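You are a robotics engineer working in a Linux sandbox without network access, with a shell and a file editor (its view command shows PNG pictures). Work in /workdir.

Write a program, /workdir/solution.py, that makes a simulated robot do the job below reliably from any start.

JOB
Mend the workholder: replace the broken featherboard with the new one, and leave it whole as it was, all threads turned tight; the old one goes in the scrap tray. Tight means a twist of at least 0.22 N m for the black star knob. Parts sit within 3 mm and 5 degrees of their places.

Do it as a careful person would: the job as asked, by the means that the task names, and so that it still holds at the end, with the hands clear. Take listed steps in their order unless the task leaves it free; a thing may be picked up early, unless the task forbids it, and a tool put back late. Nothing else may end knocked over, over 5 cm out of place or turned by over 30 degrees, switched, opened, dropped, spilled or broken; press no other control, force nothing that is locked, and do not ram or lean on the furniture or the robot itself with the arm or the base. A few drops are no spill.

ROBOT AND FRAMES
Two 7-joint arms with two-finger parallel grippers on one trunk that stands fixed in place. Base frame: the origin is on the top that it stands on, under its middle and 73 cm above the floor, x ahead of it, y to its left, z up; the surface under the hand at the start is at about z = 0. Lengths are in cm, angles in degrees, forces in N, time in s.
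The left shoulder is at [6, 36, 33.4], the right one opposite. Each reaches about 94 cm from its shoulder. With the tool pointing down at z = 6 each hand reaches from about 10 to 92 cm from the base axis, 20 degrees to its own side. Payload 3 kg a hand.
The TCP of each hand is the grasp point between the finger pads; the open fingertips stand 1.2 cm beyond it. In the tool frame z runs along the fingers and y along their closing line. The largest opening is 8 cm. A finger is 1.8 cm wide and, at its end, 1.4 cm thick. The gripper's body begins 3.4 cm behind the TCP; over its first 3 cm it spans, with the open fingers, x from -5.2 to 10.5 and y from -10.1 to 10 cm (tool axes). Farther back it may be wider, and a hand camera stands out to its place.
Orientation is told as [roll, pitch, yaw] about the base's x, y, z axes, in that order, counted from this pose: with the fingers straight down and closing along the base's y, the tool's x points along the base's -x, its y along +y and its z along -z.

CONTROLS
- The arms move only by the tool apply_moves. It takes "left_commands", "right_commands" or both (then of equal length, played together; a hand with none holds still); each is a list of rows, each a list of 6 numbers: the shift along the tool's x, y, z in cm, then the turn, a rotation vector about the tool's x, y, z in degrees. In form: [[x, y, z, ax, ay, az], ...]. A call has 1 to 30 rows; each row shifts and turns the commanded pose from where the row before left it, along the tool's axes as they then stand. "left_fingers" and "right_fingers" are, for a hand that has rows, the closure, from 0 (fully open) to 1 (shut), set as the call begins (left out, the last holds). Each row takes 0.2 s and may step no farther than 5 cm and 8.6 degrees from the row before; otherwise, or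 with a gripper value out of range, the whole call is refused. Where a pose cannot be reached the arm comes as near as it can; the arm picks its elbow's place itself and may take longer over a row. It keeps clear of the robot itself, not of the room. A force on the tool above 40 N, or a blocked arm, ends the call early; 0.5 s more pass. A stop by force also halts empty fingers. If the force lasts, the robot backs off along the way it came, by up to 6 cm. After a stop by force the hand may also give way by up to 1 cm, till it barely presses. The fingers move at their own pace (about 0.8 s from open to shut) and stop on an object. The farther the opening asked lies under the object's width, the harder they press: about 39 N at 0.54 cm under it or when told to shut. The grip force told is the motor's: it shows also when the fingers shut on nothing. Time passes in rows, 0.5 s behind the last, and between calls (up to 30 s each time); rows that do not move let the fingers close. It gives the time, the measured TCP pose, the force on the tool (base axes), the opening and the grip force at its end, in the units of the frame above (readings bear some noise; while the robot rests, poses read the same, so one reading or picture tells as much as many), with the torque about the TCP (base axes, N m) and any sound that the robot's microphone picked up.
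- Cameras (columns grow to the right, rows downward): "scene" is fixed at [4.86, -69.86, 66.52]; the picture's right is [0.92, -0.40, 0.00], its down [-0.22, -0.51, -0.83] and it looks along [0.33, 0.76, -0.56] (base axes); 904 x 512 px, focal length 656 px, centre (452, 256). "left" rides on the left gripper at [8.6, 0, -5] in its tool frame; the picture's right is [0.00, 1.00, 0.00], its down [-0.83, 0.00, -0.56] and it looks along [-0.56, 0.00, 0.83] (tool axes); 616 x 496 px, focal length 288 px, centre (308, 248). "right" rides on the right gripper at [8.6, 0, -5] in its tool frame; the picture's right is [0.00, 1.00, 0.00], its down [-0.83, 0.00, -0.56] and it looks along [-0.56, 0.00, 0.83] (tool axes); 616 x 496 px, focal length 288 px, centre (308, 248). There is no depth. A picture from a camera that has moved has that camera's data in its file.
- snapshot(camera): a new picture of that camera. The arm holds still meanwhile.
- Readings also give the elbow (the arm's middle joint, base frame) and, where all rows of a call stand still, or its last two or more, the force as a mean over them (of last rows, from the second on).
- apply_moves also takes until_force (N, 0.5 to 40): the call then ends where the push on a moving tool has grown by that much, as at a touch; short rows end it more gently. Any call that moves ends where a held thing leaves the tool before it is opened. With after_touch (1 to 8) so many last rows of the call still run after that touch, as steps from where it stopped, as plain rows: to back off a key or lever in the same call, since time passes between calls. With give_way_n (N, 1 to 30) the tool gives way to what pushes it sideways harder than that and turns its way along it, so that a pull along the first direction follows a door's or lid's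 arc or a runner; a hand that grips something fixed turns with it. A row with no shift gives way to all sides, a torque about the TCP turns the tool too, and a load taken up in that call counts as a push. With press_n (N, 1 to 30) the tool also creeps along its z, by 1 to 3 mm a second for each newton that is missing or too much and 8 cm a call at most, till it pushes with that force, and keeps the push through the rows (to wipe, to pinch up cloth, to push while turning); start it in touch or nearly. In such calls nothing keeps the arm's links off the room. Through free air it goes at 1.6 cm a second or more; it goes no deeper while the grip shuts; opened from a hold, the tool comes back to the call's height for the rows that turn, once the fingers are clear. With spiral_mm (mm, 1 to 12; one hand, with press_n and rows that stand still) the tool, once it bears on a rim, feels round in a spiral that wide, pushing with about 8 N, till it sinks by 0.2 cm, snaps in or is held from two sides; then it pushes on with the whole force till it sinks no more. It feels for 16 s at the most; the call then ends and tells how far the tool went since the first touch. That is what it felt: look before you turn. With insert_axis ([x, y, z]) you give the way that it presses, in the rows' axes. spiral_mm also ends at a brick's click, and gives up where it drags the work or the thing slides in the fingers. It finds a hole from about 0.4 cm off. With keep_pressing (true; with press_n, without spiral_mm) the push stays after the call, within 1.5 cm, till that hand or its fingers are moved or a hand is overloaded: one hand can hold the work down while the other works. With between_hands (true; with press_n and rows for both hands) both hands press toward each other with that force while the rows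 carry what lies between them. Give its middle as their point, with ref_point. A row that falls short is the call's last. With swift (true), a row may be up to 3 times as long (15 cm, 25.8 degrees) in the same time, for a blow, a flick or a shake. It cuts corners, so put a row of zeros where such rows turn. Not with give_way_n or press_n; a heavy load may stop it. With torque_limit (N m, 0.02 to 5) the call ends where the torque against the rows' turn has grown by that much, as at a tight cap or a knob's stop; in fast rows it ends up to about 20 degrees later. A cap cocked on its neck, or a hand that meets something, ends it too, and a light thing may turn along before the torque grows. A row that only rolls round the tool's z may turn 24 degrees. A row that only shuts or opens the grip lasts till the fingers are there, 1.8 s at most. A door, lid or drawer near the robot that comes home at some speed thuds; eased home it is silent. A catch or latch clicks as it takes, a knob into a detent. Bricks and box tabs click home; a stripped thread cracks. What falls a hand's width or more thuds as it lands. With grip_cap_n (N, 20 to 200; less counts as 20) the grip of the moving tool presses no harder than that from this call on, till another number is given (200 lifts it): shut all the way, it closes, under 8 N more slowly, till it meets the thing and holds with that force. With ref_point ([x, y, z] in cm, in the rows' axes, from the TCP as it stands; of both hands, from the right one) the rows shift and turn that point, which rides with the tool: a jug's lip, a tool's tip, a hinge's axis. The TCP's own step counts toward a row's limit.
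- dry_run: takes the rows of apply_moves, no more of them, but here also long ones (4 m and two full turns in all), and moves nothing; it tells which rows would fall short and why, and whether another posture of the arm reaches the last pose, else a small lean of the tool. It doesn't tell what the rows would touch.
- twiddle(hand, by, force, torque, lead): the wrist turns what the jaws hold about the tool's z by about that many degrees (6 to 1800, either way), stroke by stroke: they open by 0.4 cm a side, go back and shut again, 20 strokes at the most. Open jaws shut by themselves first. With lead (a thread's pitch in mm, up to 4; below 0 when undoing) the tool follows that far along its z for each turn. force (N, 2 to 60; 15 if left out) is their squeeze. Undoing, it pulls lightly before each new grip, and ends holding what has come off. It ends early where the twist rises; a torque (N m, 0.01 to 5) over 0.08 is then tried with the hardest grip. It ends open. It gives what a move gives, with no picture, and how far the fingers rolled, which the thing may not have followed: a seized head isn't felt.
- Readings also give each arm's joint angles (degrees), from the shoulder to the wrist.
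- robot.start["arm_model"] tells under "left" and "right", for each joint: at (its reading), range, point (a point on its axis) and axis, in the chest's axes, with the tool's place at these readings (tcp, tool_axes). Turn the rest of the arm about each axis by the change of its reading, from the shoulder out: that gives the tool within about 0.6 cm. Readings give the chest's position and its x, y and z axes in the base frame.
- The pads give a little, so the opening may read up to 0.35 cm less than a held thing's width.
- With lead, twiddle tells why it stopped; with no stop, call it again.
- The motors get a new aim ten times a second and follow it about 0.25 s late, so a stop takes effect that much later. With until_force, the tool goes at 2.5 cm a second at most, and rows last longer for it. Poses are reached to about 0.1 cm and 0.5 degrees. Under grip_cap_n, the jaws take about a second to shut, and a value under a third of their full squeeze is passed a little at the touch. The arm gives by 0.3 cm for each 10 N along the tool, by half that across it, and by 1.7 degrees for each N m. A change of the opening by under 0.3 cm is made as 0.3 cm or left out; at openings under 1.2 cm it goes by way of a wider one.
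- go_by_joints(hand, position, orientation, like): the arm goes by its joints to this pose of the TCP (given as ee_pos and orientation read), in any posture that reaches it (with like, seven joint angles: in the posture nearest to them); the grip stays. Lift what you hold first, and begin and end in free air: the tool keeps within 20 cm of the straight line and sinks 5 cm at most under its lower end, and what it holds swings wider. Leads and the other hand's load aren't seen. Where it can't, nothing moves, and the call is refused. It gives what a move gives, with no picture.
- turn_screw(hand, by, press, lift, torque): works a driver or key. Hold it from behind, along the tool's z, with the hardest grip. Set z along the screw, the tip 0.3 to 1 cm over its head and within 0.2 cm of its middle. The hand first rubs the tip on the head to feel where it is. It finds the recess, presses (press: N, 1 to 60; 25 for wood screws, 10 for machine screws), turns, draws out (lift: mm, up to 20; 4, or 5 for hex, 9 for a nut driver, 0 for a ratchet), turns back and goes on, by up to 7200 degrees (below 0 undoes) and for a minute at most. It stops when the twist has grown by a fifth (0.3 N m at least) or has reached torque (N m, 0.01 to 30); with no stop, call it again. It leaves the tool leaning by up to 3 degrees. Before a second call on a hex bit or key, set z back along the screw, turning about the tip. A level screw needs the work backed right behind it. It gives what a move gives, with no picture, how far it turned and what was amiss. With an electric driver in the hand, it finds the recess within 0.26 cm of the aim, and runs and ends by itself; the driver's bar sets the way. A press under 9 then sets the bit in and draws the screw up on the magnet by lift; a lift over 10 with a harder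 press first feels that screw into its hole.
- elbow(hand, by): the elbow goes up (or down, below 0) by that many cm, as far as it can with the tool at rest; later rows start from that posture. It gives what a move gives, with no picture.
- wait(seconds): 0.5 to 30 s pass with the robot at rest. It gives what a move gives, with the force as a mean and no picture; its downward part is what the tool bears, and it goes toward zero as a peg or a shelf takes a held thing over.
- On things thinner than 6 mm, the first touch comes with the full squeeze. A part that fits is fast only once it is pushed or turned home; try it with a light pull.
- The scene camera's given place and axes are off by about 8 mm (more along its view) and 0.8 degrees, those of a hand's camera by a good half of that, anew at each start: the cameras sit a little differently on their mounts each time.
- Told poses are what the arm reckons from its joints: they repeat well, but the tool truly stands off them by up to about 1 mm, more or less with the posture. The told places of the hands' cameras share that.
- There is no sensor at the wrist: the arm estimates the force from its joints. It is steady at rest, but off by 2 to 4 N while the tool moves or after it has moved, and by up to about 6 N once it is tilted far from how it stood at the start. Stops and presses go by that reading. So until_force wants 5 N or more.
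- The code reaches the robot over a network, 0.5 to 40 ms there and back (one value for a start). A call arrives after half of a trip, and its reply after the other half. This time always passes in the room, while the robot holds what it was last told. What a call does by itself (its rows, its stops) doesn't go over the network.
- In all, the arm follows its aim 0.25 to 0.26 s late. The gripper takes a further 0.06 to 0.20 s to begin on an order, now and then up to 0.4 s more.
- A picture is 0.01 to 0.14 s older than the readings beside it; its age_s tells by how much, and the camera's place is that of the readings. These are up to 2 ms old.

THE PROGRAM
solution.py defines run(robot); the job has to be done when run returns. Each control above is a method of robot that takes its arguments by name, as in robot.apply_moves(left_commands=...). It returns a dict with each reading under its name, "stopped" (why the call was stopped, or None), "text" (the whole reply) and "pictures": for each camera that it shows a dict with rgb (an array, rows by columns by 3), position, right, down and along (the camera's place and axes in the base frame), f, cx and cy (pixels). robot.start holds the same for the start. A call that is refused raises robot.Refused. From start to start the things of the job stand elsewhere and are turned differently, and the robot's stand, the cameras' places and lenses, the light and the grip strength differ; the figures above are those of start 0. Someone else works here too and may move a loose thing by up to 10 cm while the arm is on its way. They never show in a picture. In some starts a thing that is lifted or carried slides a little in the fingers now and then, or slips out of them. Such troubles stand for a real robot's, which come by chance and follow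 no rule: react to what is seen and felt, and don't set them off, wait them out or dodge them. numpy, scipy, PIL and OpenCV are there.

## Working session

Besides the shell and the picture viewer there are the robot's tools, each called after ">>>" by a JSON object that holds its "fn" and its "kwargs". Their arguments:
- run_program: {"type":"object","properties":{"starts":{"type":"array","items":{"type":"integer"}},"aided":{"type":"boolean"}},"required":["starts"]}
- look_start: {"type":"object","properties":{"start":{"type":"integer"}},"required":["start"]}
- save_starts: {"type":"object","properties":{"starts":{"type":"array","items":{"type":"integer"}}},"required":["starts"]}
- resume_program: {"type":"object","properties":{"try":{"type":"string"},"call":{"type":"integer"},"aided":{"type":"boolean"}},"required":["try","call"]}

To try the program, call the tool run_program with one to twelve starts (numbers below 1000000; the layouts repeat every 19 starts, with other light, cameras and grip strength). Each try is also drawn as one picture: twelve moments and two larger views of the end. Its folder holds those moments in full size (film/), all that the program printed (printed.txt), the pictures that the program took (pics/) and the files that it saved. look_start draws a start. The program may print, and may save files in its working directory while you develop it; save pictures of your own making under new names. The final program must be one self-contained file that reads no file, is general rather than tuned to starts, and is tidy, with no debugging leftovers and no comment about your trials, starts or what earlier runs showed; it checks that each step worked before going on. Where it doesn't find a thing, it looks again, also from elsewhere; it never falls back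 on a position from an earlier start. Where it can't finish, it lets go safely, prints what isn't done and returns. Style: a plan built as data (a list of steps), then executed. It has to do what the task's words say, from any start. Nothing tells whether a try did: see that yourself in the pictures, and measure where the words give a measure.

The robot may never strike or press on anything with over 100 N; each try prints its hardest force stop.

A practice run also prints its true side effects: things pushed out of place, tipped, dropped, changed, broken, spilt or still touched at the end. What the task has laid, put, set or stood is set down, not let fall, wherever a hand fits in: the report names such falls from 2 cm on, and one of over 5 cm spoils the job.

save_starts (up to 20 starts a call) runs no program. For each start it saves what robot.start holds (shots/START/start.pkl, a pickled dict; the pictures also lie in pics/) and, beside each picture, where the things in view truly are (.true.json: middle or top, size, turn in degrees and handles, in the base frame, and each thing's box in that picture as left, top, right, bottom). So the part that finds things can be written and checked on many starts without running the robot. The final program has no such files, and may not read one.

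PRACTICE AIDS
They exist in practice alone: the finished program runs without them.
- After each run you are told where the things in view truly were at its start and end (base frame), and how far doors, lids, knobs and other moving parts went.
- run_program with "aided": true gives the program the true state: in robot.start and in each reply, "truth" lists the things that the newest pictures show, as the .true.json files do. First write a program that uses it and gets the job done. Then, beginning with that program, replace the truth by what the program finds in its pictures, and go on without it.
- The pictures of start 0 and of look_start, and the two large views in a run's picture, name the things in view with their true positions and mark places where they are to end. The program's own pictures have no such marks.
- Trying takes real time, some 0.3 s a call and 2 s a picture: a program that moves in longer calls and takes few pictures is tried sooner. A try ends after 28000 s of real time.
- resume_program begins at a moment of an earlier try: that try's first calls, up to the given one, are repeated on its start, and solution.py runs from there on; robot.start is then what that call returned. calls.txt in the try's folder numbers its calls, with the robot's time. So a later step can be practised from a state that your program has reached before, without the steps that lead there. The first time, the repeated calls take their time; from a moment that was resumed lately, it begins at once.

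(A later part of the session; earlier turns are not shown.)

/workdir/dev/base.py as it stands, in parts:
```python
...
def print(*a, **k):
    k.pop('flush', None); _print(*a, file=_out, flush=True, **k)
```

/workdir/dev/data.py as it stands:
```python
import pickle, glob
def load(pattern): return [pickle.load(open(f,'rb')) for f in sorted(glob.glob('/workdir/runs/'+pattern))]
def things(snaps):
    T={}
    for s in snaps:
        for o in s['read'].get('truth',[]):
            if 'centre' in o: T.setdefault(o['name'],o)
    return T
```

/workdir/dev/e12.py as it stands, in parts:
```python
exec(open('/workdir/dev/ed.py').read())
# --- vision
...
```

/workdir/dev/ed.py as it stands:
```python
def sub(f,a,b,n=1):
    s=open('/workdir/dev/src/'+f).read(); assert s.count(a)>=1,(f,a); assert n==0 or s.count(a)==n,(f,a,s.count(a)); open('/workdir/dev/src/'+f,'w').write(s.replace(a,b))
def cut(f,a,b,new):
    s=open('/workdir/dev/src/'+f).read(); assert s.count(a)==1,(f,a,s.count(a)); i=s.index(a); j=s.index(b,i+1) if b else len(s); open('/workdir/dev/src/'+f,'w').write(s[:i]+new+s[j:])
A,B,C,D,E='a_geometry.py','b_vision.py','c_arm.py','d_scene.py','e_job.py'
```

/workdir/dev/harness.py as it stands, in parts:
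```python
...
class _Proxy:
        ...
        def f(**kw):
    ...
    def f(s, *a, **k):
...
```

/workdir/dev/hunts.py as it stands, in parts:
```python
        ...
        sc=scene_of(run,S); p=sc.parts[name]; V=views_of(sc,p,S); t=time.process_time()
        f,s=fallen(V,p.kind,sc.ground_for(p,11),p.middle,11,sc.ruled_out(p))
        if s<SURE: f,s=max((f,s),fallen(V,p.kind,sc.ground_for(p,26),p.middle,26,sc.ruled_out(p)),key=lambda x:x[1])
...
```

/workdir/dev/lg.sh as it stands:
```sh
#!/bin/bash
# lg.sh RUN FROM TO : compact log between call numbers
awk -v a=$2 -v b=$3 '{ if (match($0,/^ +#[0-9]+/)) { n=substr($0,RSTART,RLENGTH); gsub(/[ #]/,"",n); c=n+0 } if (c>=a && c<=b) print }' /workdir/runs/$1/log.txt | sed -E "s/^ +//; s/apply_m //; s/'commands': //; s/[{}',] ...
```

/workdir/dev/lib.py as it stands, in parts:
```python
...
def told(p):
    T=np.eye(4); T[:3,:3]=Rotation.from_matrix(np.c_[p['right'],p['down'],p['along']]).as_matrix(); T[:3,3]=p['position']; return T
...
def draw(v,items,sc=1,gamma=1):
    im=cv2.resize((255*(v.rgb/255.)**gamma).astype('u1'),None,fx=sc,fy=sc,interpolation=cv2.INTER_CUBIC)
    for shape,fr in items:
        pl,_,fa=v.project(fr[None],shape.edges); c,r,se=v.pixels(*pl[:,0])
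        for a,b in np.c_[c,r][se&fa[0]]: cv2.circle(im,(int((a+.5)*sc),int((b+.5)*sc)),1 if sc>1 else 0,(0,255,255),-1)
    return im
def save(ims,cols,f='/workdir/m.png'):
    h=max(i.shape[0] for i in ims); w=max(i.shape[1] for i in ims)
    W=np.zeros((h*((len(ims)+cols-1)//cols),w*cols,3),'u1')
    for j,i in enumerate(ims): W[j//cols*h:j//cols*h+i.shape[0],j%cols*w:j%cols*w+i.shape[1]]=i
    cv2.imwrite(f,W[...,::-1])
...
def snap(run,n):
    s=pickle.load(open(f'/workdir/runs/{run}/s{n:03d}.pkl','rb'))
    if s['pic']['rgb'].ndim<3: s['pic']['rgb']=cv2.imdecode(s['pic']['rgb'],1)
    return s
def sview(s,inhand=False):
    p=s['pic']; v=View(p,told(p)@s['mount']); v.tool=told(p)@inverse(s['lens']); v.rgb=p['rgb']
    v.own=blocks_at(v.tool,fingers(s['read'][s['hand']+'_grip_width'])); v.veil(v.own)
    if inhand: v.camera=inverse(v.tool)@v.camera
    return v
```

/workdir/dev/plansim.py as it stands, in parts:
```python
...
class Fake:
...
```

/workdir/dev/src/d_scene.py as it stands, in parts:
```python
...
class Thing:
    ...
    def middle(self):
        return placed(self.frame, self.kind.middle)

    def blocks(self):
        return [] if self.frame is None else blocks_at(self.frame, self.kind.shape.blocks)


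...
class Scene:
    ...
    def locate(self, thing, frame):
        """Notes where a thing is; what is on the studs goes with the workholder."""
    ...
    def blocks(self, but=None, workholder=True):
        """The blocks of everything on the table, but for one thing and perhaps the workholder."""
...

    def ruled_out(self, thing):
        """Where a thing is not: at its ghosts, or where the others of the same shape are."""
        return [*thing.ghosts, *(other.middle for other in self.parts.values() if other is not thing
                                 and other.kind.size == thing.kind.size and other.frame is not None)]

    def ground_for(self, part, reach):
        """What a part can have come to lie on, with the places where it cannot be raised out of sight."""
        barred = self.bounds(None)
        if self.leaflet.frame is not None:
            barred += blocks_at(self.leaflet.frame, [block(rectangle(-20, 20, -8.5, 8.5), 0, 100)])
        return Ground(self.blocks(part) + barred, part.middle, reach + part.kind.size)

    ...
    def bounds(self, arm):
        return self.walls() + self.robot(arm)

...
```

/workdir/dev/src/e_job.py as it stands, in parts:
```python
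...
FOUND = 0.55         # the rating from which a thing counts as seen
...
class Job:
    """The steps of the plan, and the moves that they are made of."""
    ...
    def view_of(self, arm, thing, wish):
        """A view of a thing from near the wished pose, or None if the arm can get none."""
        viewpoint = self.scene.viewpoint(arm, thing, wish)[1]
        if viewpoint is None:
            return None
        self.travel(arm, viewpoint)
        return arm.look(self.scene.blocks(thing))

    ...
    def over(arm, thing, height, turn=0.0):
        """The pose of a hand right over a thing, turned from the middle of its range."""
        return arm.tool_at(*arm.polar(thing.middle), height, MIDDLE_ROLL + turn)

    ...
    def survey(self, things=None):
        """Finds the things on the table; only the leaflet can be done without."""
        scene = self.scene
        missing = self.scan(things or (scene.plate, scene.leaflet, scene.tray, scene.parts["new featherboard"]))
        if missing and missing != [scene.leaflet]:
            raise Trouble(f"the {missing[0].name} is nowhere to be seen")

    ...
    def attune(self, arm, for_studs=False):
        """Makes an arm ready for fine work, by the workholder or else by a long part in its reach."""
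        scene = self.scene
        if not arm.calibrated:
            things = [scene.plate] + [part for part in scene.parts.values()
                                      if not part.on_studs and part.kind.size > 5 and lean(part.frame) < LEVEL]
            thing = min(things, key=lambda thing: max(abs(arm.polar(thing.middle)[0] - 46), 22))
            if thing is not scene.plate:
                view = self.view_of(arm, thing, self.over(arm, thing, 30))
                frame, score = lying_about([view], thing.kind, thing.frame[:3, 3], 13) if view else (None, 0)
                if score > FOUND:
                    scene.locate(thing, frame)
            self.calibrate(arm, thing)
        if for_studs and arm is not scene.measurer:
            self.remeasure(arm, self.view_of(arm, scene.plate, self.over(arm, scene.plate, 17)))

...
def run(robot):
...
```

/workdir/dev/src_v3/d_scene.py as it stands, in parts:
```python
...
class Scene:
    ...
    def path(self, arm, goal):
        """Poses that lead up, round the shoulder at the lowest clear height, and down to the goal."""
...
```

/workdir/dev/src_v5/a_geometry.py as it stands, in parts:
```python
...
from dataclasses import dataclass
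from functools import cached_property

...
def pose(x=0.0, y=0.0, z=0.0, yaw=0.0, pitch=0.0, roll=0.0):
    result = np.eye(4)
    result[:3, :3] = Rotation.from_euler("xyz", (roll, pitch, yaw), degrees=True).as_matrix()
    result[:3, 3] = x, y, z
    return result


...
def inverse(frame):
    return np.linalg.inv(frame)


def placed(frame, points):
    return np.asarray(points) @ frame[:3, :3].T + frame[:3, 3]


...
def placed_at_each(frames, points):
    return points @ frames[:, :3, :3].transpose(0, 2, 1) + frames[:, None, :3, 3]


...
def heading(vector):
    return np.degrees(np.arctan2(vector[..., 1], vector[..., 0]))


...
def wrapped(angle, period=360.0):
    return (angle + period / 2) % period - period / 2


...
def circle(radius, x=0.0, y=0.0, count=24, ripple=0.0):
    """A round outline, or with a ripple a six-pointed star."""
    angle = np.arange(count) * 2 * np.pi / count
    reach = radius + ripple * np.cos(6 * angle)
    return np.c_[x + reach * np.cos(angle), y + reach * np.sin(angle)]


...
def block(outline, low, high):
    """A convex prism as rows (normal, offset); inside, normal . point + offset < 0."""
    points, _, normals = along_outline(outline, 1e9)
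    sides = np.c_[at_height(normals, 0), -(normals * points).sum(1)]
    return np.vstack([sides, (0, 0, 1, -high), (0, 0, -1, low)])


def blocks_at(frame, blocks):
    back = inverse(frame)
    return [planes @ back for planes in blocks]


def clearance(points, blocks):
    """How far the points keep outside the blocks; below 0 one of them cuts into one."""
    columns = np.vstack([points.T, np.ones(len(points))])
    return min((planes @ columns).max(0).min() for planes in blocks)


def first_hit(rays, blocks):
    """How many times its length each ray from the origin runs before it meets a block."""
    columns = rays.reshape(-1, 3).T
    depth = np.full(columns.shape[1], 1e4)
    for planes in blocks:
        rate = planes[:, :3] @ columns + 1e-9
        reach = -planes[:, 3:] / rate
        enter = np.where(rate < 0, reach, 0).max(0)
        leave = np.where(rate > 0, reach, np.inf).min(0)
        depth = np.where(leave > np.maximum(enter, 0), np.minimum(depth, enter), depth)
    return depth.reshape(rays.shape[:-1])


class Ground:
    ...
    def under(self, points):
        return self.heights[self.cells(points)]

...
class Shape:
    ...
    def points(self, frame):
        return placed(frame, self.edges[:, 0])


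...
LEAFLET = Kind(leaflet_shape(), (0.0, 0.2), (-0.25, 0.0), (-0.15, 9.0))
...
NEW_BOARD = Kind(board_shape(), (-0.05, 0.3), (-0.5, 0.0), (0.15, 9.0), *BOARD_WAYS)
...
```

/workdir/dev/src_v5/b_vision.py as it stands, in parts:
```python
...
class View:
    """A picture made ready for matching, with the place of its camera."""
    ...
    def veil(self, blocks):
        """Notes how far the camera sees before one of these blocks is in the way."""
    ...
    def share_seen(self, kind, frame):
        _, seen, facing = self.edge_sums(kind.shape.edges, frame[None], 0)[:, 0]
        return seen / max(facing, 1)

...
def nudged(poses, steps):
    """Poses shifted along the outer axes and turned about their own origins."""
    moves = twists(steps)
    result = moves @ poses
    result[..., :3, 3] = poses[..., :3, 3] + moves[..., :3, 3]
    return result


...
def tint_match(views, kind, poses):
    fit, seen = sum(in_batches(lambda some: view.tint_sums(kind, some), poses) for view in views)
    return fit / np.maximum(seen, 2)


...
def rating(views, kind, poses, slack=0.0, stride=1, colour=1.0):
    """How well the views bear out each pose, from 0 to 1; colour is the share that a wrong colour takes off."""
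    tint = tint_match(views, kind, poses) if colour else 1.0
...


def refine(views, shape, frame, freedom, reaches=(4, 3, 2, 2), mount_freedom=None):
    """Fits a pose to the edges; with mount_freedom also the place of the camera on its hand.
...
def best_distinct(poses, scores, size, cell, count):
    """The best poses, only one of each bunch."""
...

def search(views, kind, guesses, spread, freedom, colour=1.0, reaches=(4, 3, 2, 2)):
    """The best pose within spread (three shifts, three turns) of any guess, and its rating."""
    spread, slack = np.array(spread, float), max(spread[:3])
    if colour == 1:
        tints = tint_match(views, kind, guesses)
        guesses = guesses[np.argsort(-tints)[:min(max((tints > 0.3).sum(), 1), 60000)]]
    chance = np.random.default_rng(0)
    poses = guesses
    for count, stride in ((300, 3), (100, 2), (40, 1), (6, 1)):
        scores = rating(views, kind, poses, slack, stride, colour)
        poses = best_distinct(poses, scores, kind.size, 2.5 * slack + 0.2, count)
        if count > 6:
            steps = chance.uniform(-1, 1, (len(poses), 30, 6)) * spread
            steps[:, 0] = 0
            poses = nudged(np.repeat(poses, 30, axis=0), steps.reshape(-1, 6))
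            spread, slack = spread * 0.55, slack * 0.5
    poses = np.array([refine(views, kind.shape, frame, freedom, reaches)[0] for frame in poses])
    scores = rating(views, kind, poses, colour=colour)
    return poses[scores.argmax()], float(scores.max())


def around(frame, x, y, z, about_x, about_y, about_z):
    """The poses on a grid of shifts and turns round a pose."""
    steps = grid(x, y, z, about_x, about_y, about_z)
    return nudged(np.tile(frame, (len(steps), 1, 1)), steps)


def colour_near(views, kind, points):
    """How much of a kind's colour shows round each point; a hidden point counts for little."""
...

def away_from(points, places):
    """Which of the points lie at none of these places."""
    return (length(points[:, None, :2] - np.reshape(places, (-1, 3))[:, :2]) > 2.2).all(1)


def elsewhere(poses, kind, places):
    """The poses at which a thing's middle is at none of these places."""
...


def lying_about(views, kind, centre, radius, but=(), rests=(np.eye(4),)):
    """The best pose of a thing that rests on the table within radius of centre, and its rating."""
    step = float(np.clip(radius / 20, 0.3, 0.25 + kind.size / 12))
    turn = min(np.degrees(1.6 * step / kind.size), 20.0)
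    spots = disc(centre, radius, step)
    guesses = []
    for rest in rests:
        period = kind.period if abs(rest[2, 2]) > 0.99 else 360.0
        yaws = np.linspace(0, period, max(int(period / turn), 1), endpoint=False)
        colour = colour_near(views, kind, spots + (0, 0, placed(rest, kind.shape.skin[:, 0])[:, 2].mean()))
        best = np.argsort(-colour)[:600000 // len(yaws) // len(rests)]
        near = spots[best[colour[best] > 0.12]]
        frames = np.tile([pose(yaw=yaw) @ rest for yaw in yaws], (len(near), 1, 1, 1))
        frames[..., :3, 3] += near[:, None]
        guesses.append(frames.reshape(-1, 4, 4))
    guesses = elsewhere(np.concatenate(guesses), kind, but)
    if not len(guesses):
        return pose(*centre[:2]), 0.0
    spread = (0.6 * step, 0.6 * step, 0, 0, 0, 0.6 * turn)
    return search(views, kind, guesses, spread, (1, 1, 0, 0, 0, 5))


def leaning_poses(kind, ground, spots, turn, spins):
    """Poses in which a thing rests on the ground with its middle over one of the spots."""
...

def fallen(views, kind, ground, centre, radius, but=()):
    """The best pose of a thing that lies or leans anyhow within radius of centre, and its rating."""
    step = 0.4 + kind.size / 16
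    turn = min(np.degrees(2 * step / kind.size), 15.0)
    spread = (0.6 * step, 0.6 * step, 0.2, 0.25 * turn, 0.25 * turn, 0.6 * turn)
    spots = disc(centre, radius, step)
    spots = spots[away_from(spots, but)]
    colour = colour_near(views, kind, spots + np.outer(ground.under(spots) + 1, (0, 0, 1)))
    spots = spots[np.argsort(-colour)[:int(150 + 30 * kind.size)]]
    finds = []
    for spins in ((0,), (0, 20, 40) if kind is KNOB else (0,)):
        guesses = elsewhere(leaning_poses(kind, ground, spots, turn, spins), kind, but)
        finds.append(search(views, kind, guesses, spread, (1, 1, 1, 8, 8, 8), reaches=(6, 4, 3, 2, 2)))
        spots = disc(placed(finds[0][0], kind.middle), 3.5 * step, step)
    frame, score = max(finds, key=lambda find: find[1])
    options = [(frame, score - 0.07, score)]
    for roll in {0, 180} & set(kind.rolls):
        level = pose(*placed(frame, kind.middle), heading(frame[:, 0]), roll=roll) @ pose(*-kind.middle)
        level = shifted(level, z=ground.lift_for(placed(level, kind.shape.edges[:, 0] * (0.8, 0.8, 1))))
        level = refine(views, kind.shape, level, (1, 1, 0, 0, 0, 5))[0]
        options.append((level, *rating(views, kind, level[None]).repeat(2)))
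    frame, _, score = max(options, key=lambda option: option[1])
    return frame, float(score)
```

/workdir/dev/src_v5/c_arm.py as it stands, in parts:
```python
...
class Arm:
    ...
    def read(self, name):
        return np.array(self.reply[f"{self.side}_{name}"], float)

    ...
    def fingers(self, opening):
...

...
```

```bash
cd /workdir && cat dev/lib.py
```

```text
import glob
exec(''.join(open(f).read() for f in sorted(glob.glob('/workdir/dev/src/[ab]_*.py'))))
import sys; sys.path.insert(0,'/workdir/dev')
from data import *
np.set_printoptions(precision=2,suppress=True,linewidth=220)
NOM=np.eye(4); NOM[:3,:3]=np.c_[[0,1,0],[-.8284,0,-.5602],[-.5602,0,.8284]]; NOM[:3,3]=[8.6,0,-5]
def told(p):
    T=np.eye(4); T[:3,:3]=Rotation.from_matrix(np.c_[p['right'],p['down'],p['along']]).as_matrix(); T[:3,3]=p['position']; return T
def fingers(w): return [block(rectangle(-1.3,1.3,*sorted((s*w/2,s*14))),-4,1.4) for s in (-1,1)]
def mkview(s,mount=np.eye(4),extra=()):
    p=s['pic']; v=View(p,told(p)@mount); v.tool=told(p)@inverse(NOM); v.rgb=p['rgb']
    v.fing=blocks_at(v.tool,fingers(s['read'][s['hand']+'_grip_width'])) if s['hand']!='scene' else []
    return v.veil(v.fing+list(extra))
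def draw(v,items,sc=1,gamma=1):
    im=cv2.resize((255*(v.rgb/255.)**gamma).astype('u1'),None,fx=sc,fy=sc,interpolation=cv2.INTER_CUBIC)
    for shape,fr in items:
        pl,_,fa=v.project(fr[None],shape.edges); c,r,se=v.pixels(*pl[:,0])
        for a,b in np.c_[c,r][se&fa[0]]: cv2.circle(im,(int((a+.5)*sc),int((b+.5)*sc)),1 if sc>1 else 0,(0,255,255),-1)
    return im
def save(ims,cols,f='/workdir/m.png'):
    h=max(i.shape[0] for i in ims); w=max(i.shape[1] for i in ims)
    W=np.zeros((h*((len(ims)+cols-1)//cols),w*cols,3),'u1')
    for j,i in enumerate(ims): W[j//cols*h:j//cols*h+i.shape[0],j%cols*w:j%cols*w+i.shape[1]]=i
    cv2.imwrite(f,W[...,::-1])
def tpose(o):
    n=o['name']; T=pose(*o['centre'][:2],o['foot_top_z'][0],o['yaw'])
    if n.endswith('featherboard'): T=T@pose(-3.4)
    if 'tray' in n: T=T@pose(yaw=90)
    return T
def err(T,F,period=360): 
    d=step_between(T,F); return np.r_[d[:3],wrapped(heading(F[:,0])-heading(T[:,0]),period or 1e-9)]
import pickle
def snap(run,n):
    s=pickle.load(open(f'/workdir/runs/{run}/s{n:03d}.pkl','rb'))
    if s['pic']['rgb'].ndim<3: s['pic']['rgb']=cv2.imdecode(s['pic']['rgb'],1)
    return s
def sview(s,inhand=False):
    p=s['pic']; v=View(p,told(p)@s['mount']); v.tool=told(p)@inverse(s['lens']); v.rgb=p['rgb']
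    v.own=blocks_at(v.tool,fingers(s['read'][s['hand']+'_grip_width'])); v.veil(v.own)
    if inhand: v.camera=inverse(v.tool)@v.camera
    return v
```

```bash
cd /workdir && export OMP_NUM_THREADS=1 && python3 - <<'EOF'
exec(open('/workdir/dev/lib.py').read())
V=[sview(snap('023_start20',n)) for n in (0,1)]
F=[pose(46.81,2.9,0,97.6),pose(31.85,-27.3,0,-103)]
print([[round(float(rating([v],NEW_BOARD,f[None],0.8)[0]),2) for v in V] for f in F], rating(V,NEW_BOARD,np.array(F),0.8))
save([draw(v,[(NEW_BOARD.shape,f) for f in F]) for v in V],2)
EOF
```

```text
[[0.91, 0.83], [0.8, 0.99]] [0.87 0.89]
```

View /workdir/m.png

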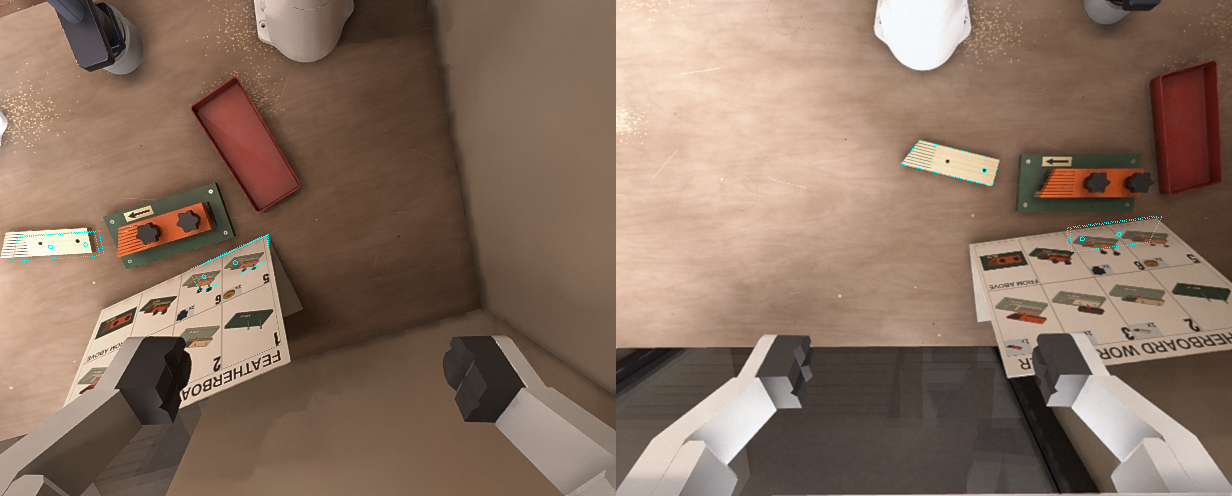

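```bash
cd /workdir && W=200 Q=1 dev/lg.sh 023_start23 140 146 | grep -v "^search" ; echo; W=200 Q=1 dev/lg.sh 023_start23 172 192 | grep -v "^search"; echo;  W=200 Q=1 dev/lg.sh 023_start23 312 320 | grep -v "^search"
```

```text
#140 l 12 uf: 25 t284.2 [28.2 6.48 13.46] [0.2 0.2 -119.9] F [-0.4 0 1.1] w 2.52 q [52 -6 2 162 -0 24 -66] 
#141 go_by_j l position: [20.51 -18.35 13.5] like: [75 19 -0 125 -0 36 -45] t286.5 [20.5 -18.34 13.55] [0.2 0.2 -119.9] F [0.2 -0.7 1.1] Mz 0.37 w 2.52 q [76 19 -1 125 -0 36 -45] 
#142 snap s012
T thick brass washer 20.5 -18.4 12.6 -141 0
> look_in_hand left ([0.01 0.09 1.33] [-0.2 -0.2 -14.7] 0.3)
#143 l 1 t289.9 [20.48 -18.25 13.52] [0.2 0.2 -119.9] F [1.4 0.1 0.1] Mz 0.38 w 2.52 q [76 19 -1 125 -0 36 -45] 
#144 l 6 t291.8 [20.34 -18.33 5.74] [1.2 -0.1 -120.3] F [-0.2 -1.1 0.5] w 2.52 q [76 29 -0 124 -1 25 -44] STOP r6 the force on the tool passed its limit at 40 N (the readings are from after the stop);
X [stops so far: 1 the hardest at 40 N]
!! TROUBLE in set_down left table  : the left hand was stopped
#145 l 20 uf: 25 t296.5 [20.4 -18.34 13.58] [1.2 -0.1 -120.3] F [-0.4 0.4 1.2] w 0 q [75 19 1 126 -2 34 -44] STOP r20 the held thing left the tool; the commanded pose is now the measured one
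X [heard: thud]
!! TROUBLE in recover rear washer : the rear washer left the fingers
#146 go_by_j l position: [14.33 -11.61 24] like: [80 -4 -0 138 0 46 -140] t302.9 [14.34 -11.64 24.03] [-0.1 -0.2 139.7] F [0.3 -1.1 -0.2] w 0 q [74 -4 6 138 1 46 -141] 

#172 l 5 uf: 9 t366.1 [25.53 3.63 6.59] [0 -0.1 -135] F [1 -1.7 0.9] w 6.7 q [61 9 -2 159 2 12 -78] 
#173 l 1 fingers: 1 t367.8 [25.53 3.64 6.59] [0 -0.1 -135] F [1.1 -1.8 1.1] w 5.37 q [61 9 -2 159 2 12 -78] 
#174 l 14 uf: 25 t371.1 [25.48 3.66 13.46] [0 0 -135] F [-0.2 -0.8 0] w 5.37 q [60 -5 -2 160 -0 25 -76] 
#175 go_by_j l position: [36.15 -8.37 13.5] like: [56 16 0 130 0 34 -79] t372.9 [36.19 -8.4 13.49] [0 -0.1 -135] F [0.2 -0.3 -0.9] w 5.37 q [54 16 2 130 -1 34 -79] 
#176 snap s019
T orange fb 33.7 -10.9 12.8 -135 0
T broken fb 23.1 1.1 2.5 -135 0
T fb leaflet 45.1 -13.2 13.3 -134 0
> look_in_hand left ([-0.18 0.09 1.37] [-0.3 -0 -0] 0.3)
#177 l 1 t376.7 [36.12 -8.15 13.48] [0 -0.1 -135] F [1.2 -0.1 -0.5] w 5.37 q [54 16 2 131 -1 34 -79] 
#178 l 6 t377.7 [36.19 -8.25 12.01] [0 0 -135] F [1.3 -1.1 -0.4] w 5.37 q [54 18 2 130 -1 32 -79] STOP r3 the force on the tool passed its limit at 40 N (the readings are from after the stop); the com
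X [stops so far: 2 the hardest at 40 N]
!! TROUBLE in set_down left table  : the left hand was stopped
#179 l 5 uf: 25 t379.2 [36.15 -8.26 14.05] [0 -0.1 -135] F [0.5 0.1 -0.4] w 5.37 q [54 15 2 130 -1 34 -79] 
#180 snap s020
T orange fb 33.7 -10.7 13.4 -135 0
T fb leaflet 45.6 -13.8 13.3 -134 0
> look_in_hand left ([-0.18 0.09 1.37] [-0.4 -0 -0] 0.4)
#181 l 1 t383.4 [36.07 -8.17 13.56] [0 0 -135] F [0.4 -1.5 0.3] w 5.37 q [54 16 2 131 -1 34 -79] 
#182 l 6 t385.3 [36.18 -8.16 5.94] [1.4 0.3 -134.9] F [-0.5 -0.2 -0.4] w 5.37 q [54 26 2 130 -3 22 -77] STOP r6 the force on the tool passed its limit at 40 N (the readings are from after the stop); t
X [stops so far: 3 the hardest at 40 N]
!! TROUBLE in set_down left table  : the left hand was stopped
#183 l 19 uf: 25 t389.6 [36.1 -8.22 13.55] [1.5 0.3 -134.9] F [-0.7 -0.6 -1.8] w 5.37 q [53 15 3 132 -2 32 -77] 
#184 go_by_j l position: [36.05 -8.18 13.5] like: [56 15 -1 132 -1 32 -63] t391 [36.05 -8.19 13.5] [1.5 0.4 -120] F [-0.1 0.4 -1] w 5.37 q [55 15 1 132 -2 32 -62] 
#185 l 30 uf: 7 t397.9 [35.98 -8.05 5.06] [2.3 0.2 -119.9] F [-0.6 0.8 2.5] w 5.37 q [55 27 1 131 -4 20 -60] STOP r30 touch
#186 l 17 uf: 12 t399.5 [36.05 -8.22 4.68] [4.3 -0.5 -119.9] F [-1.1 -0.7 0.2] Mz 0 w 5.37 q [55 27 0 132 -5 17 -60] STOP r5 touch
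#187 l 1 fingers: 0.17 t400.6 [36.05 -8.21 4.69] [4.3 -0.5 -119.9] F [-0.2 -1.2 1.5] Mz 0 w 6.66 q [55 27 0 132 -5 17 -60] 
#188 l 4 t401.9 [35.73 -7.85 13.44] [4.3 -0.5 -119.8] F [0.1 -0.1 0.8] w 6.66 q [54 14 2 134 -4 27 -60] 
#189 l 1 t402.7 [36.11 -8.26 13.46] [1.4 0.3 -119.9] F [0.7 1 -0.2] w 6.66 q [53 16 3 131 -3 32 -62] 
#190 go_by_j l position: [48.97 3.59 24] like: [37 5 -0 127 0 48 -127] t408.3 [48.97 3.59 24] [0.2 0.1 -164.2] F [-0.5 -0.6 -0.6] w 6.66 q [35 5 2 127 -0 48 -127] 
#191 snap s021
T orange fb 33.1 -10.5 0.7 -134 0
T fb leaflet 48 -15.9 13.3 -134 0
#192 go_by_j l position: [40.61 10.48 24] like: [36 -12 -0 147 0 45 -68] t413.1 [40.6 10.47 24] [0 -0.2 -104] F [0.4 1 1.7] Mz 0 w 6.66 q [37 -12 -0 148 0 45 -68] 

#312 go_by_j r position: [37.08 -17.36 56] like: [31 -17 0 101 0 118 0] t715.8 [37.08 -17.41 56.01] [0.1 21.9 30.8] F [-2.2 -0.2 -2.8] w 5.25 q [32 -17 -1 101 0 118 0] 
#313 go_by_j l position: [27.95 6.02 17] like: [54 -13 -0 161 0 32 -55] t718.6 [27.94 5.99 17.02] [0 0.3 -108.9] F [0.3 -0.9 0.2] w 5.99 q [52 -13 2 161 0 32 -55] 
#314 snap s047
> remeasure left  ([25.48 3.63 -0] -134.9 0.0)
#315 go_by_j l position: [35.46 -7.93 13.5] like: [56 15 0 132 0 33 -78] t722.8 [35.46 -7.92 13.53] [-0.2 0.1 -133.8] F [-1 -1.2 1.4] w 5.99 q [55 15 1 132 -1 34 -77] 
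#316 snap s048
> sight left orange fb  (True ([35.45 -7.92 0] -133.8 0.0))
#317 l 1 fingers: 0.16 t727.9 [35.46 -7.92 13.53] [-0.1 0.1 -133.7] F [-1 -1.3 1.5] w 6.7 q [55 15 1 132 -1 33 -77] 
#318 l 6 t729.6 [35.45 -7.91 5.02] [0.3 0 -133.7] F [-0.2 1 1] w 6.7 q [54 27 2 131 -2 22 -76] 
#319 l 10 uf: 9 t730.7 [35.47 -7.93 4.88] [0.7 -0.1 -133.7] F [-1.7 2.4 3.7] w 6.7 q [54 27 2 131 -2 22 -76] STOP r3 touch
!! TROUBLE in take orange fb studs : something is in the way of the orange fb
#320 l 1 fingers: 0 t731.6 [35.45 -7.91 4.93] [0.4 -0.2 -133.7] F [-2.5 0.5 2.3] w 7.99 q [54 27 2 131 -2 22 -76] 
```

View /workdir/runs/023_start23/film.png

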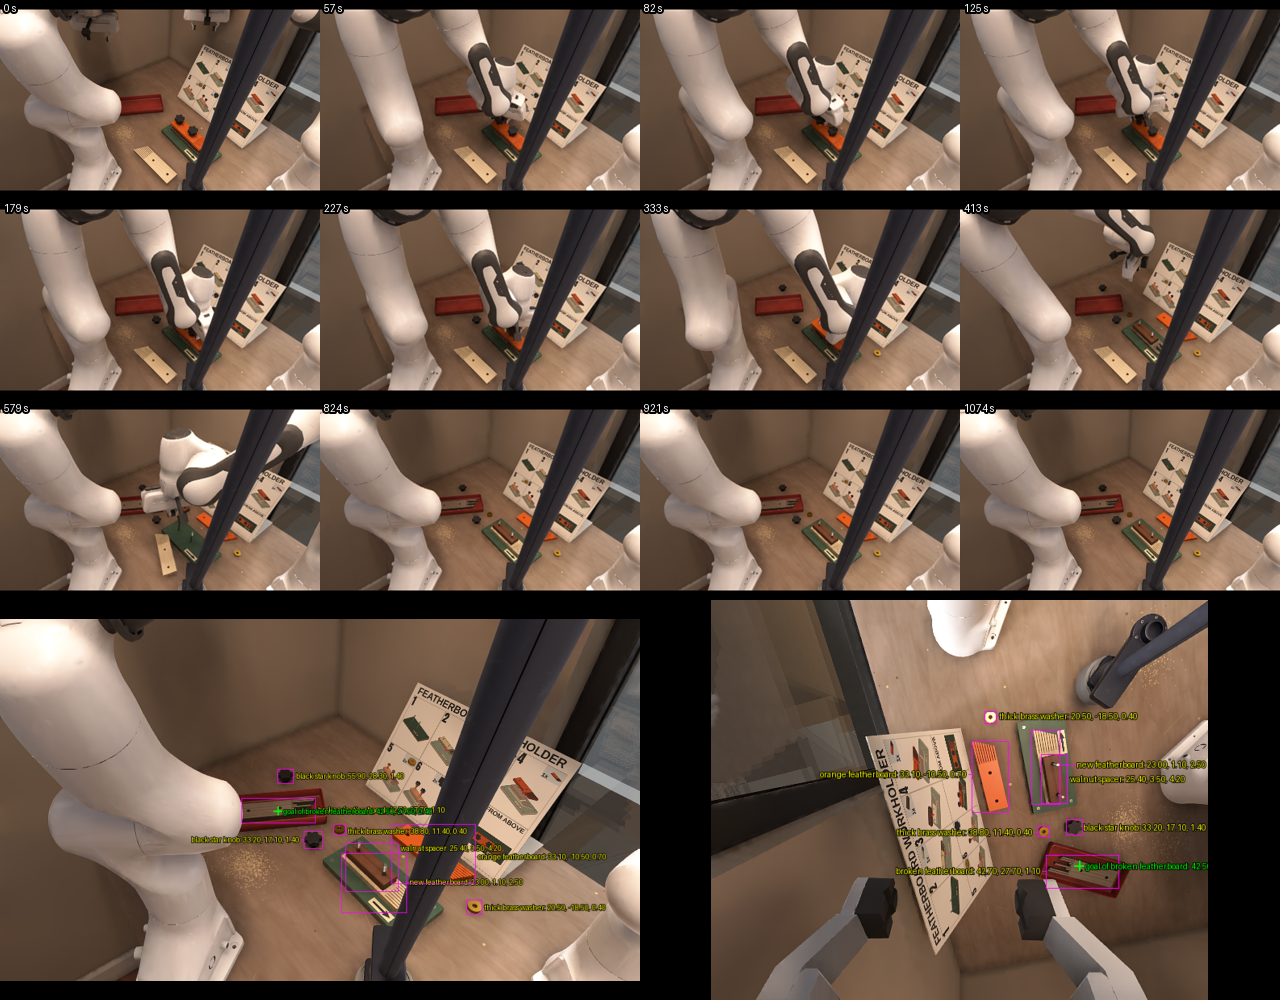

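```bash
cd /workdir && awk '/measure_workholder/{exit} {print}' runs/023_start23/log.txt | grep -v "  T " | sed -E "s/^ +//; s/[(),']//g" | cut -c1-230; for d in runs/023_start*; do grep -m1 "> survey" $d/log.txt | sed -E "s/[(),']//g; s/.*leaflet/L/; s/scrap.*//"; grep -m1 "T featherboard leaflet" $d/log.txt; done | paste - - | sed -E 's/ +/ /g'
```

```text
== attempt survey call 0
#1 go_by_j r {position: [37.08 -17.36 56.0] like: [31.0 -17.0 0.0 101.0 0.0 118.0 0.0]} t2.0 [37.07 -17.42 56.09] [-0.2 21.5 30.9] F [-0.4 0.8 -3.2] Mz -0.13 w 7.99 q [31.0 -17.0 -0.0 101.0 -0.0 118.0 0.0] 
#2 go_by_j l {position: [41.43 43.6 56.0] like: [-12.0 -17.0 -0.0 101.0 -0.0 118.0 -0.0]} t4.1 [41.41 43.63 55.98] [-0.1 22.0 12.0] F [1.5 -0.9 -0.1] Mz -0.31 w 7.99 q [-12.0 -17.0 0.0 101.0 0.0 118.0 -0.0] 
#3 snap s000
#4 snap s001
search [26.12 3.98 -0.0] -135.2 0.0 0.88
search [25.78 4.21 0.0] -135.0 0.0 0.82
search [56.05 -10.7 0.0] 125.8 0.0 0.64
search [41.25 -61.13 0.0] -135.4 0.0 0.81
search [43.2 28.15 -0.0] 105.2 0.0 0.91
search [43.03 28.35 -0.0] 103.8 0.0 0.8
search [10.14 12.59 0.0] 50.6 0.0 0.98
search [9.69 12.95 0.0] 50.8 0.0 0.92
> survey  [workholder [26.12 3.98 -0.0] -135.2 0.0 leaflet [41.25 -61.13 0.0] -135.4 0.0 scrap tray [43.03 28.35 -0.0] 103.8 0.0 new featherboard [9.69 12.95 0.0] 50.8 0.0] cpu 12.5
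L [55.5 -3.87 -0.0] -81.8 0.0 	 T featherboard leaflet 55.6 -3.5 13.3 -82.0 0
L [58.61 18.64 0.0] -101.9 0.0 	 T featherboard leaflet 57.9 18.5 13.3 -102.0 0
L [41.25 -61.13 0.0] -135.4 0.0 	 T featherboard leaflet 44.9 -12.9 13.3 -135.0 0
L [59.18 44.58 -0.0] -90.1 0.0 	 T featherboard leaflet 59.2 44.4 13.3 -91.0 0
L [51.42 -7.5 -0.0] -133.4 0.0 	 T featherboard leaflet 51.9 -6.4 13.3 -133.0 0
L [62.63 13.31 0.0] -138.2 0.0 	 T featherboard leaflet 62.4 13.4 13.3 -138.0 0
L [65.89 -18.17 0.0] -85.8 0.0 	 T featherboard leaflet 65.7 -19.2 13.3 -87.0 0
L [60.31 40.41 -0.0] -95.1 0.0 	 T featherboard leaflet 60.0 40.4 13.3 -95.0 0
L [67.3 6.86 -0.0] -87.7 0.0 	 T featherboard leaflet 66.6 7.5 13.3 -88.0 0
L [61.74 -9.55 0.0] -84.1 0.0 	 T featherboard leaflet 60.7 -9.7 13.3 -84.0 0
L [60.41 2.71 0.0] -93.0 0.0 	 T featherboard leaflet 59.7 3.3 13.3 -92.0 0
L [64.11 -8.35 0.0] -90.9 0.0 	 T featherboard leaflet 63.7 -8.2 13.3 -91.0 0
```

```bash
cd /workdir && export OMP_NUM_THREADS=1 && python3 - <<'EOF'
exec(open('/workdir/dev/lib.py').read())
V=[sview(snap('023_start23',n)) for n in (0,1)]
F=[pose(41.25,-61.13,0,-135.4),pose(44.9,-12.9,0,-135),pose(56.05,-10.7,0,125.8)]
print([[round(float(rating([v],LEAFLET,f[None],0.8)[0]),2) for v in V] for f in F], rating(V,LEAFLET,np.array(F),0.8))
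print([[round(float(v.share_seen(LEAFLET,f)),2) for v in V] for f in F],[[round(float(tint_match([v],LEAFLET,f[None])[0]),2) for v in V] for f in F])
save([draw(v,[(LEAFLET.shape,f) for f in F[:2]]) for v in V],2)
EOF
ls runs | sed 's/_start.*//' | uniq -c | tr '\n' ' '
```

```text
[[0.0, 0.9], [0.84, 0.95], [0.8, 0.0]] [0.9  0.96 0.89]
[[0.0, 0.53], [0.48, 1.0], [0.5, 0.0]] [[0.0, 0.87], [0.86, 0.94], [0.8, 0.0]]
      1 002       1 003       1 004       1 005       1 006      12 007       1 008       4 009       4 010       4 011      12 012       1 013       1 014       1 015       6 016       3 017       6 018       2 019       1 020       1 021       6 022      12 023 
```

View /workdir/m.png

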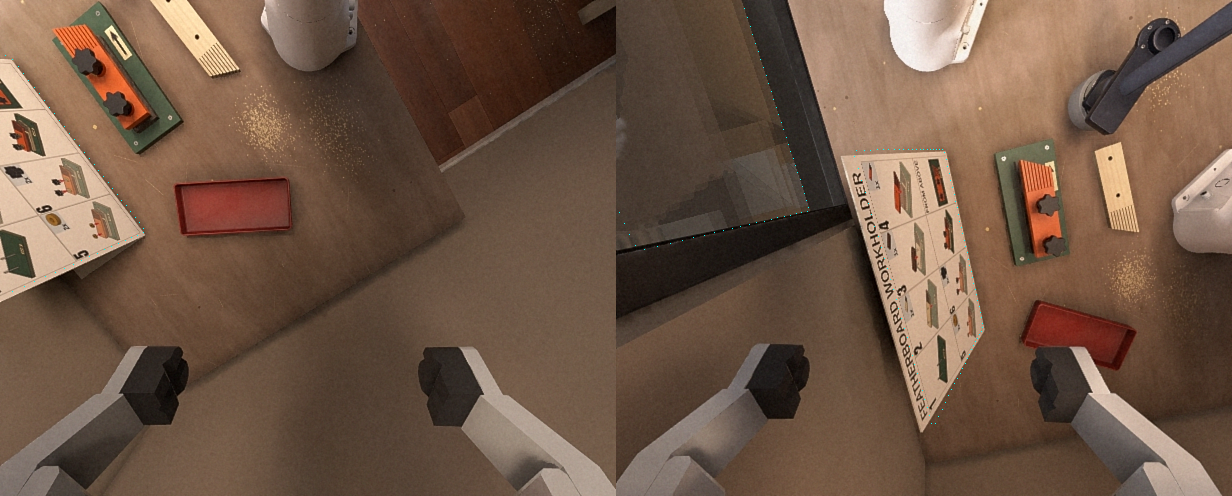

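```bash
cd /workdir && python3 - <<'EOF'
exec(open('/workdir/dev/ed.py').read())
cut(A,'def clearance(points','def first_hit','''def clearances(points, blocks):
    """How far each point keeps outside the blocks; below 0 it lies in one."""
    columns = np.vstack([points.T, np.ones(len(points))])
    return reduce(np.minimum, ((planes @ columns).max(0) for planes in blocks), np.full(len(points), np.inf))


def clearance(points, blocks):
    return clearances(points, blocks).min()


''')
sub(A,'from functools import cached_property','from functools import cached_property, reduce')
cut(B,'def search(views','def around','''def search(views, kind, guesses, spread, freedom, colour=1.0, reaches=(4, 3, 2, 2), barred=()):
    """The best pose within spread (three shifts, three turns) of any guess, and its rating.

    The thing's middle cannot be in any of the barred blocks.
    """
    def allowed(poses):
        return clearances(placed_at_each(poses, kind.middle[None])[:, 0], barred) > 0

    spread, slack = np.array(spread, float), max(spread[:3])
    poses = guesses[allowed(guesses)]
    if not len(poses):
        return np.eye(4), 0.0
    if colour == 1:
        tints = tint_match(views, kind, poses)
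        poses = poses[np.argsort(-tints)[:min(max((tints > 0.3).sum(), 1), 60000)]]
    chance = np.random.default_rng(0)
    for count, stride in ((300, 3), (100, 2), (40, 1), (6, 1)):
        scores = rating(views, kind, poses, slack, stride, colour) * allowed(poses)
        poses = best_distinct(poses, scores, kind.size, 2.5 * slack + 0.2, count)
        if count > 6:
            steps = chance.uniform(-1, 1, (len(poses), 30, 6)) * spread
            steps[:, 0] = 0
            poses = nudged(np.repeat(poses, 30, axis=0), steps.reshape(-1, 6))
            spread, slack = spread * 0.55, slack * 0.5
    poses = np.array([refine(views, kind.shape, frame, freedom, reaches)[0] for frame in poses])
    scores = rating(views, kind, poses, colour=colour) * allowed(poses)
    return poses[scores.argmax()], float(scores.max())


''')
cut(B,'def away_from','def lying_about','')
sub(B,'def lying_about(views, kind, centre, radius, but=(), rests=(np.eye(4),)):','def lying_about(views, kind, centre, radius, barred, rests=(np.eye(4),)):')
sub(B,'''    guesses = elsewhere(np.concatenate(guesses), kind, but)
    if not len(guesses):
        return pose(*centre[:2]), 0.0
    spread = (0.6 * step, 0.6 * step, 0, 0, 0, 0.6 * turn)
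    return search(views, kind, guesses, spread, (1, 1, 0, 0, 0, 5))
''','''    spread = (0.6 * step, 0.6 * step, 0, 0, 0, 0.6 * turn)
    return search(views, kind, np.concatenate(guesses), spread, (1, 1, 0, 0, 0, 5), barred=barred)
''')
sub(B,'def fallen(views, kind, ground, centre, radius, but=()):','def fallen(views, kind, ground, centre, radius, barred):')
sub(B,'''    spots = spots[away_from(spots, but)]
    colour = colour_near(views, kind, spots + np.outer(ground.under(spots) + 1, (0, 0, 1)))
''','''    above = spots + np.outer(ground.under(spots) + 1, (0, 0, 1))
    colour = colour_near(views, kind, above) - (clearances(above, barred) < 0)
''')
sub(B,'''        guesses = elsewhere(leaning_poses(kind, ground, spots, turn, spins), kind, but)
        finds.append(search(views, kind, guesses, spread, (1, 1, 1, 8, 8, 8), reaches=(6, 4, 3, 2, 2)))
''','''        guesses = leaning_poses(kind, ground, spots, turn, spins)
        finds.append(search(views, kind, guesses, spread, (1, 1, 1, 8, 8, 8), 1, (6, 4, 3, 2, 2), barred))
''')
cut(D,'    def ruled_out','    def ground_for','''    def barred(self, thing):
        """Blocks in which a thing's middle is not: its ghosts, the other things, and what is out of bounds."""
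        twins = [other.middle for other in self.parts.values() if other is not thing and other.frame is not None
                 and other.kind is thing.kind]
        columns = [block(circle(2.2, *place[:2], 8), -1, 100) for place in [*thing.ghosts, *twins]]
        return columns + self.bounds(None) + self.blocks(thing) * (thing is not self.tray)

''')
sub(E,'ruled_out(','barred(',0)
sub(E,'''lying_about([view], thing.kind, thing.frame[:3, 3], 13) if view else (None, 0)
                if score > FOUND:
                    scene.locate(thing, frame)
''','''lying_about([view], thing.kind, thing.frame[:3, 3], 13) if view else (None, 0)
                if score > FOUND:
                    scene.locate(thing, frame)
''')
EOF
grep -n "lying_about\|fallen(" dev/src/*.py | cut -c1-170; cat dev/hunts.py | head -40
```

```text
dev/src/b_vision.py:262:def lying_about(views, kind, centre, radius, barred, rests=(np.eye(4),)):
dev/src/b_vision.py:299:def fallen(views, kind, ground, centre, radius, barred):
dev/src/e_job.py:121:            moved, better = lying_about([view], thing.kind, before[:3, 3], 13, self.scene.barred(thing), rests)
dev/src/e_job.py:146:            finds.append(fallen(views, part.kind, ground, part.middle, radius, scene.barred(part)))
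dev/src/e_job.py:186:                found = [lying_about([view], thing.kind, np.array([40.0, 0, 0]), 85, scene.barred(thing), rests)
dev/src/e_job.py:256:                frame, score = lying_about([view], thing.kind, thing.frame[:3, 3], 13) if view else (None, 0)
# offline set of look_round cases
import re,sys,time,os
exec(open('/workdir/dev/plansim.py').read().split("if __name__")[0])
_src=open('/workdir/dev/lib.py').read(); exec(_src[_src.index('NOM=np.eye'):])
TN={'knob':'black star knob','washer':'thick brass washer','spacer':'walnut spacer'}
def cases(pattern):
    for d in sorted(glob.glob(f'/workdir/runs/{pattern}')):
        last=[]; seen=set()
        for l in open(d+'/log.txt'):
            m=re.search(r'snap s(\d+)',l)
            if m: last.append(int(m[1]))
            m=re.match(r'  > look_round ([a-z ]+?)  \(',l)
            if m and len(last)>=3:
                run=d.split('/')[-1]; ns=last[-3:]; name=m[1]; last=[]
                S=[snap(run,n) for n in ns]; fr=S[-1]['frames']
                tw=[f[0][:2,3] for k,f in fr.items() if k!=name and k.split()[-1]==name.split()[-1] and 'feather' not in name and f[0] is not None]
                T=[o for s in S for o in s['read']['truth'] if o['name']==TN.get(name.split()[-1],name) and all(np.linalg.norm(np.array(o['centre'][:2])-t)>1.5 for t in tw)]
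                if not T: continue
                key=(name,*np.round(T[0]['centre'][:2]),*np.round(fr[name][0][:2,3]/4))
                if key in seen: continue
                seen.add(key); yield run,ns,name,T[0],S
def scene_of(run,S):
    j=Job(Fake(int(run.split('start')[1])%19)); sc=j.scene
    for t in [sc.plate,sc.tray,sc.leaflet,*sc.parts.values()]: t.frame,t.on_studs=S[-1]['frames'][t.name]
    return sc
def views_of(sc,part,S):
    out=[]
    for s in S:
        p=s['pic']; v=View(p,told(p)@s['mount']); v.rgb=p['rgb']; tool=told(p)@inverse(s['lens'])
        v.own=blocks_at(tool,fingers(s['read'][s['hand']+'_grip_width'])); out.append(v.veil(v.own+sc.blocks(part)))
    return out
if __name__=='__main__':
    radius=float(sys.argv[1]); part_no,parts=int(sys.argv[2]),int(sys.argv[3]); want=sys.argv[4] if len(sys.argv)>4 else ''
    for i,(run,ns,name,T,S) in enumerate(c for c in cases(os.environ.get('RUNS','01[678]_start*')) if re.search(want,c[2])):
        if i%parts!=part_no: continue
        sc=scene_of(run,S); p=sc.parts[name]; V=views_of(sc,p,S); t=time.process_time()
        f,s=fallen(V,p.kind,sc.ground_for(p,11),p.middle,11,sc.ruled_out(p))
        if s<SURE: f,s=max((f,s),fallen(V,p.kind,sc.ground_for(p,26),p.middle,26,sc.ruled_out(p)),key=lambda x:x[1])
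        e=np.linalg.norm(placed(f,p.kind.middle)-T['centre']); tl=T['tilt']
        bad=e>0.6 or (abs(lean(f)-tl)>15 and not(180 not in p.kind.rolls and abs(lean(f)+tl-180)<15))
```

```bash
cd /workdir && python3 - <<'EOF'
exec(open('/workdir/dev/ed.py').read())
sub(E,'''                view = self.view_of(arm, thing, self.over(arm, thing, 30))
                frame, score = lying_about([view], thing.kind, thing.frame[:3, 3], 13) if view else (None, 0)
                if score > FOUND:
                    scene.locate(thing, frame)
''','''                view = self.view_of(arm, thing, self.over(arm, thing, 30))
                if view:
                    frame, score = lying_about([view], thing.kind, thing.frame[:3, 3], 13, scene.barred(thing))
                    scene.locate(thing, frame if score > FOUND else thing.frame)
''')
EOF
sed -i 's/sc.ruled_out(p)/sc.barred(p)/g' dev/hunts.py
cat > dev/sv.py <<'EOF'
# offline survey test: replays the saved lookout pictures
import re,sys,time,os
exec(open('/workdir/dev/hunts.py').read().split("if __name__")[0])
class Out(Exception): pass
def test(run):
    j=Job(Fake(int(run.split('start')[1])%19)); sc=j.scene; n=[0]; T={}
    txt=open(f'/workdir/runs/{run}/log.txt').read()
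    have=txt.split('== attempt measure')[0].count('snap s')
    for m in re.finditer(r'      T ([a-z ]+) (\S+) (\S+) (\S+) (\S+) ',txt): T.setdefault(m[1],[float(m[i]) for i in (2,3,4,5)])
    j.travel=lambda *a:None
    def look(arm):
        if n[0]>=have: raise Out
        s=snap(run,n[0]); n[0]+=1; p=s['pic']; v=View(p,told(p)); v.rgb=p['rgb']; tool=told(p)@inverse(s['lens'])
        v.own=blocks_at(tool,fingers(8)); return v.veil(v.own)
    for a in j.arms: a.look=lambda a=a:look(a)
    t=time.process_time()
    try: j.survey()
    except (Out,Trouble): pass
    res=[]
    for th,name in ((sc.plate,'orange featherboard'),(sc.leaflet,'featherboard leaflet'),(sc.tray,'scrap tray'),(sc.parts['new featherboard'],'new featherboard')):
        if th.frame is None: res.append('none'); continue
        if name not in T: res.append('?'); continue
        c=placed(th.frame,(3.4,0,0)) if 'ard' in name[-3:] else th.frame[:3,3]
        e=np.linalg.norm(c[:2]-T[name][:2]); a=wrapped(heading(th.frame[:,0])-T[name][3]-90*(th is sc.tray),th.kind.period)
        res.append('%.1f'%e if e<2.5 and abs(a)<6 else 'BAD%.0f/%.0f'%(e,a))
    print('ok' if all(r[0].isdigit() or r=='?' for r in res) else 'XX',run,*res,'views',n[0],'%.0fs'%(time.process_time()-t),flush=True)
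runs=[d.split('/')[-1] for p in sys.argv[3:] for d in sorted(glob.glob(f'/workdir/runs/{p}')) if os.path.exists(d+'/s001.pkl') and '== attempt survey' in open(d+'/log.txt').read(200)]
for r in runs[int(sys.argv[1])::int(sys.argv[2])]: test(r)
EOF
cat > dev/sv.sh <<'EOF'
#!/bin/bash
cd /workdir; export OMP_NUM_THREADS=1 OPENBLAS_NUM_THREADS=1
(timeout 570 python3 dev/sv.py 0 2 "$@" > /tmp/a.txt 2>&1 &  timeout 570 python3 dev/sv.py 1 2 "$@" > /tmp/b.txt 2>&1; wait)
cat /tmp/a.txt /tmp/b.txt | grep -v '^ok' | sort -k2,2 | head -30; echo ok: $(cat /tmp/a.txt /tmp/b.txt | grep -c '^ok')
EOF
chmod +x dev/sv.sh; dev/sv.sh '023*' '012*' '016*' '007*' '022*' '018*'; head -4 /tmp/a.txt
```

```text
                                                      ^
                                                      ^
    exec(open('/workdir/dev/plansim.py').read().split("
    exec(open('/workdir/dev/plansim.py').read().split("
    ~~~~^^^^^^^^^^^^^^^^^^^^^^^^^^^^^^^^^^^^^^^^^^^^^^^^^^^^^^^^^^^^^^
    ~~~~^^^^^^^^^^^^^^^^^^^^^^^^^^^^^^^^^^^^^^^^^^^^^^^^^^^^^^^^^^^^^^
  File "/workdir/dev/sv.py", line 3, in <module>
  File "/workdir/dev/sv.py", line 3, in <module>
  File "<string>", line 3
  File "<string>", line 3
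Traceback (most recent call last):
Traceback (most recent call last):
SyntaxError: unterminated string literal (detected at line 3)
SyntaxError: unterminated string literal (detected at line 3)
ok: 0
Traceback (most recent call last):
  File "/workdir/dev/sv.py", line 3, in <module>
    exec(open('/workdir/dev/hunts.py').read().split("if __name__")[0])
    ~~~~^^^^^^^^^^^^^^^^^^^^^^^^^^^^^^^^^^^^^^^^^^^^^^^^^^^^^^^^^^^^^^
```

```bash
cd /workdir && sed -i '3s/.*/exec(open("\/workdir\/dev\/hunts.py").read().split("\\nif __name__")[0])/' dev/sv.py && dev/sv.sh '023*' '012*' '016*' '007*' '022*' '018*'; head -4 /tmp/a.txt
```

```text
ok: 42
ok 023_start20 0.4 0.4 0.8 0.3 views 2 20s
ok 023_start23 0.9 1.9 0.9 0.8 views 2 16s
ok 023_start28 0.5 1.2 0.5 0.7 views 2 19s
ok 023_start31 0.7 1.0 1.0 0.5 views 2 18s
```

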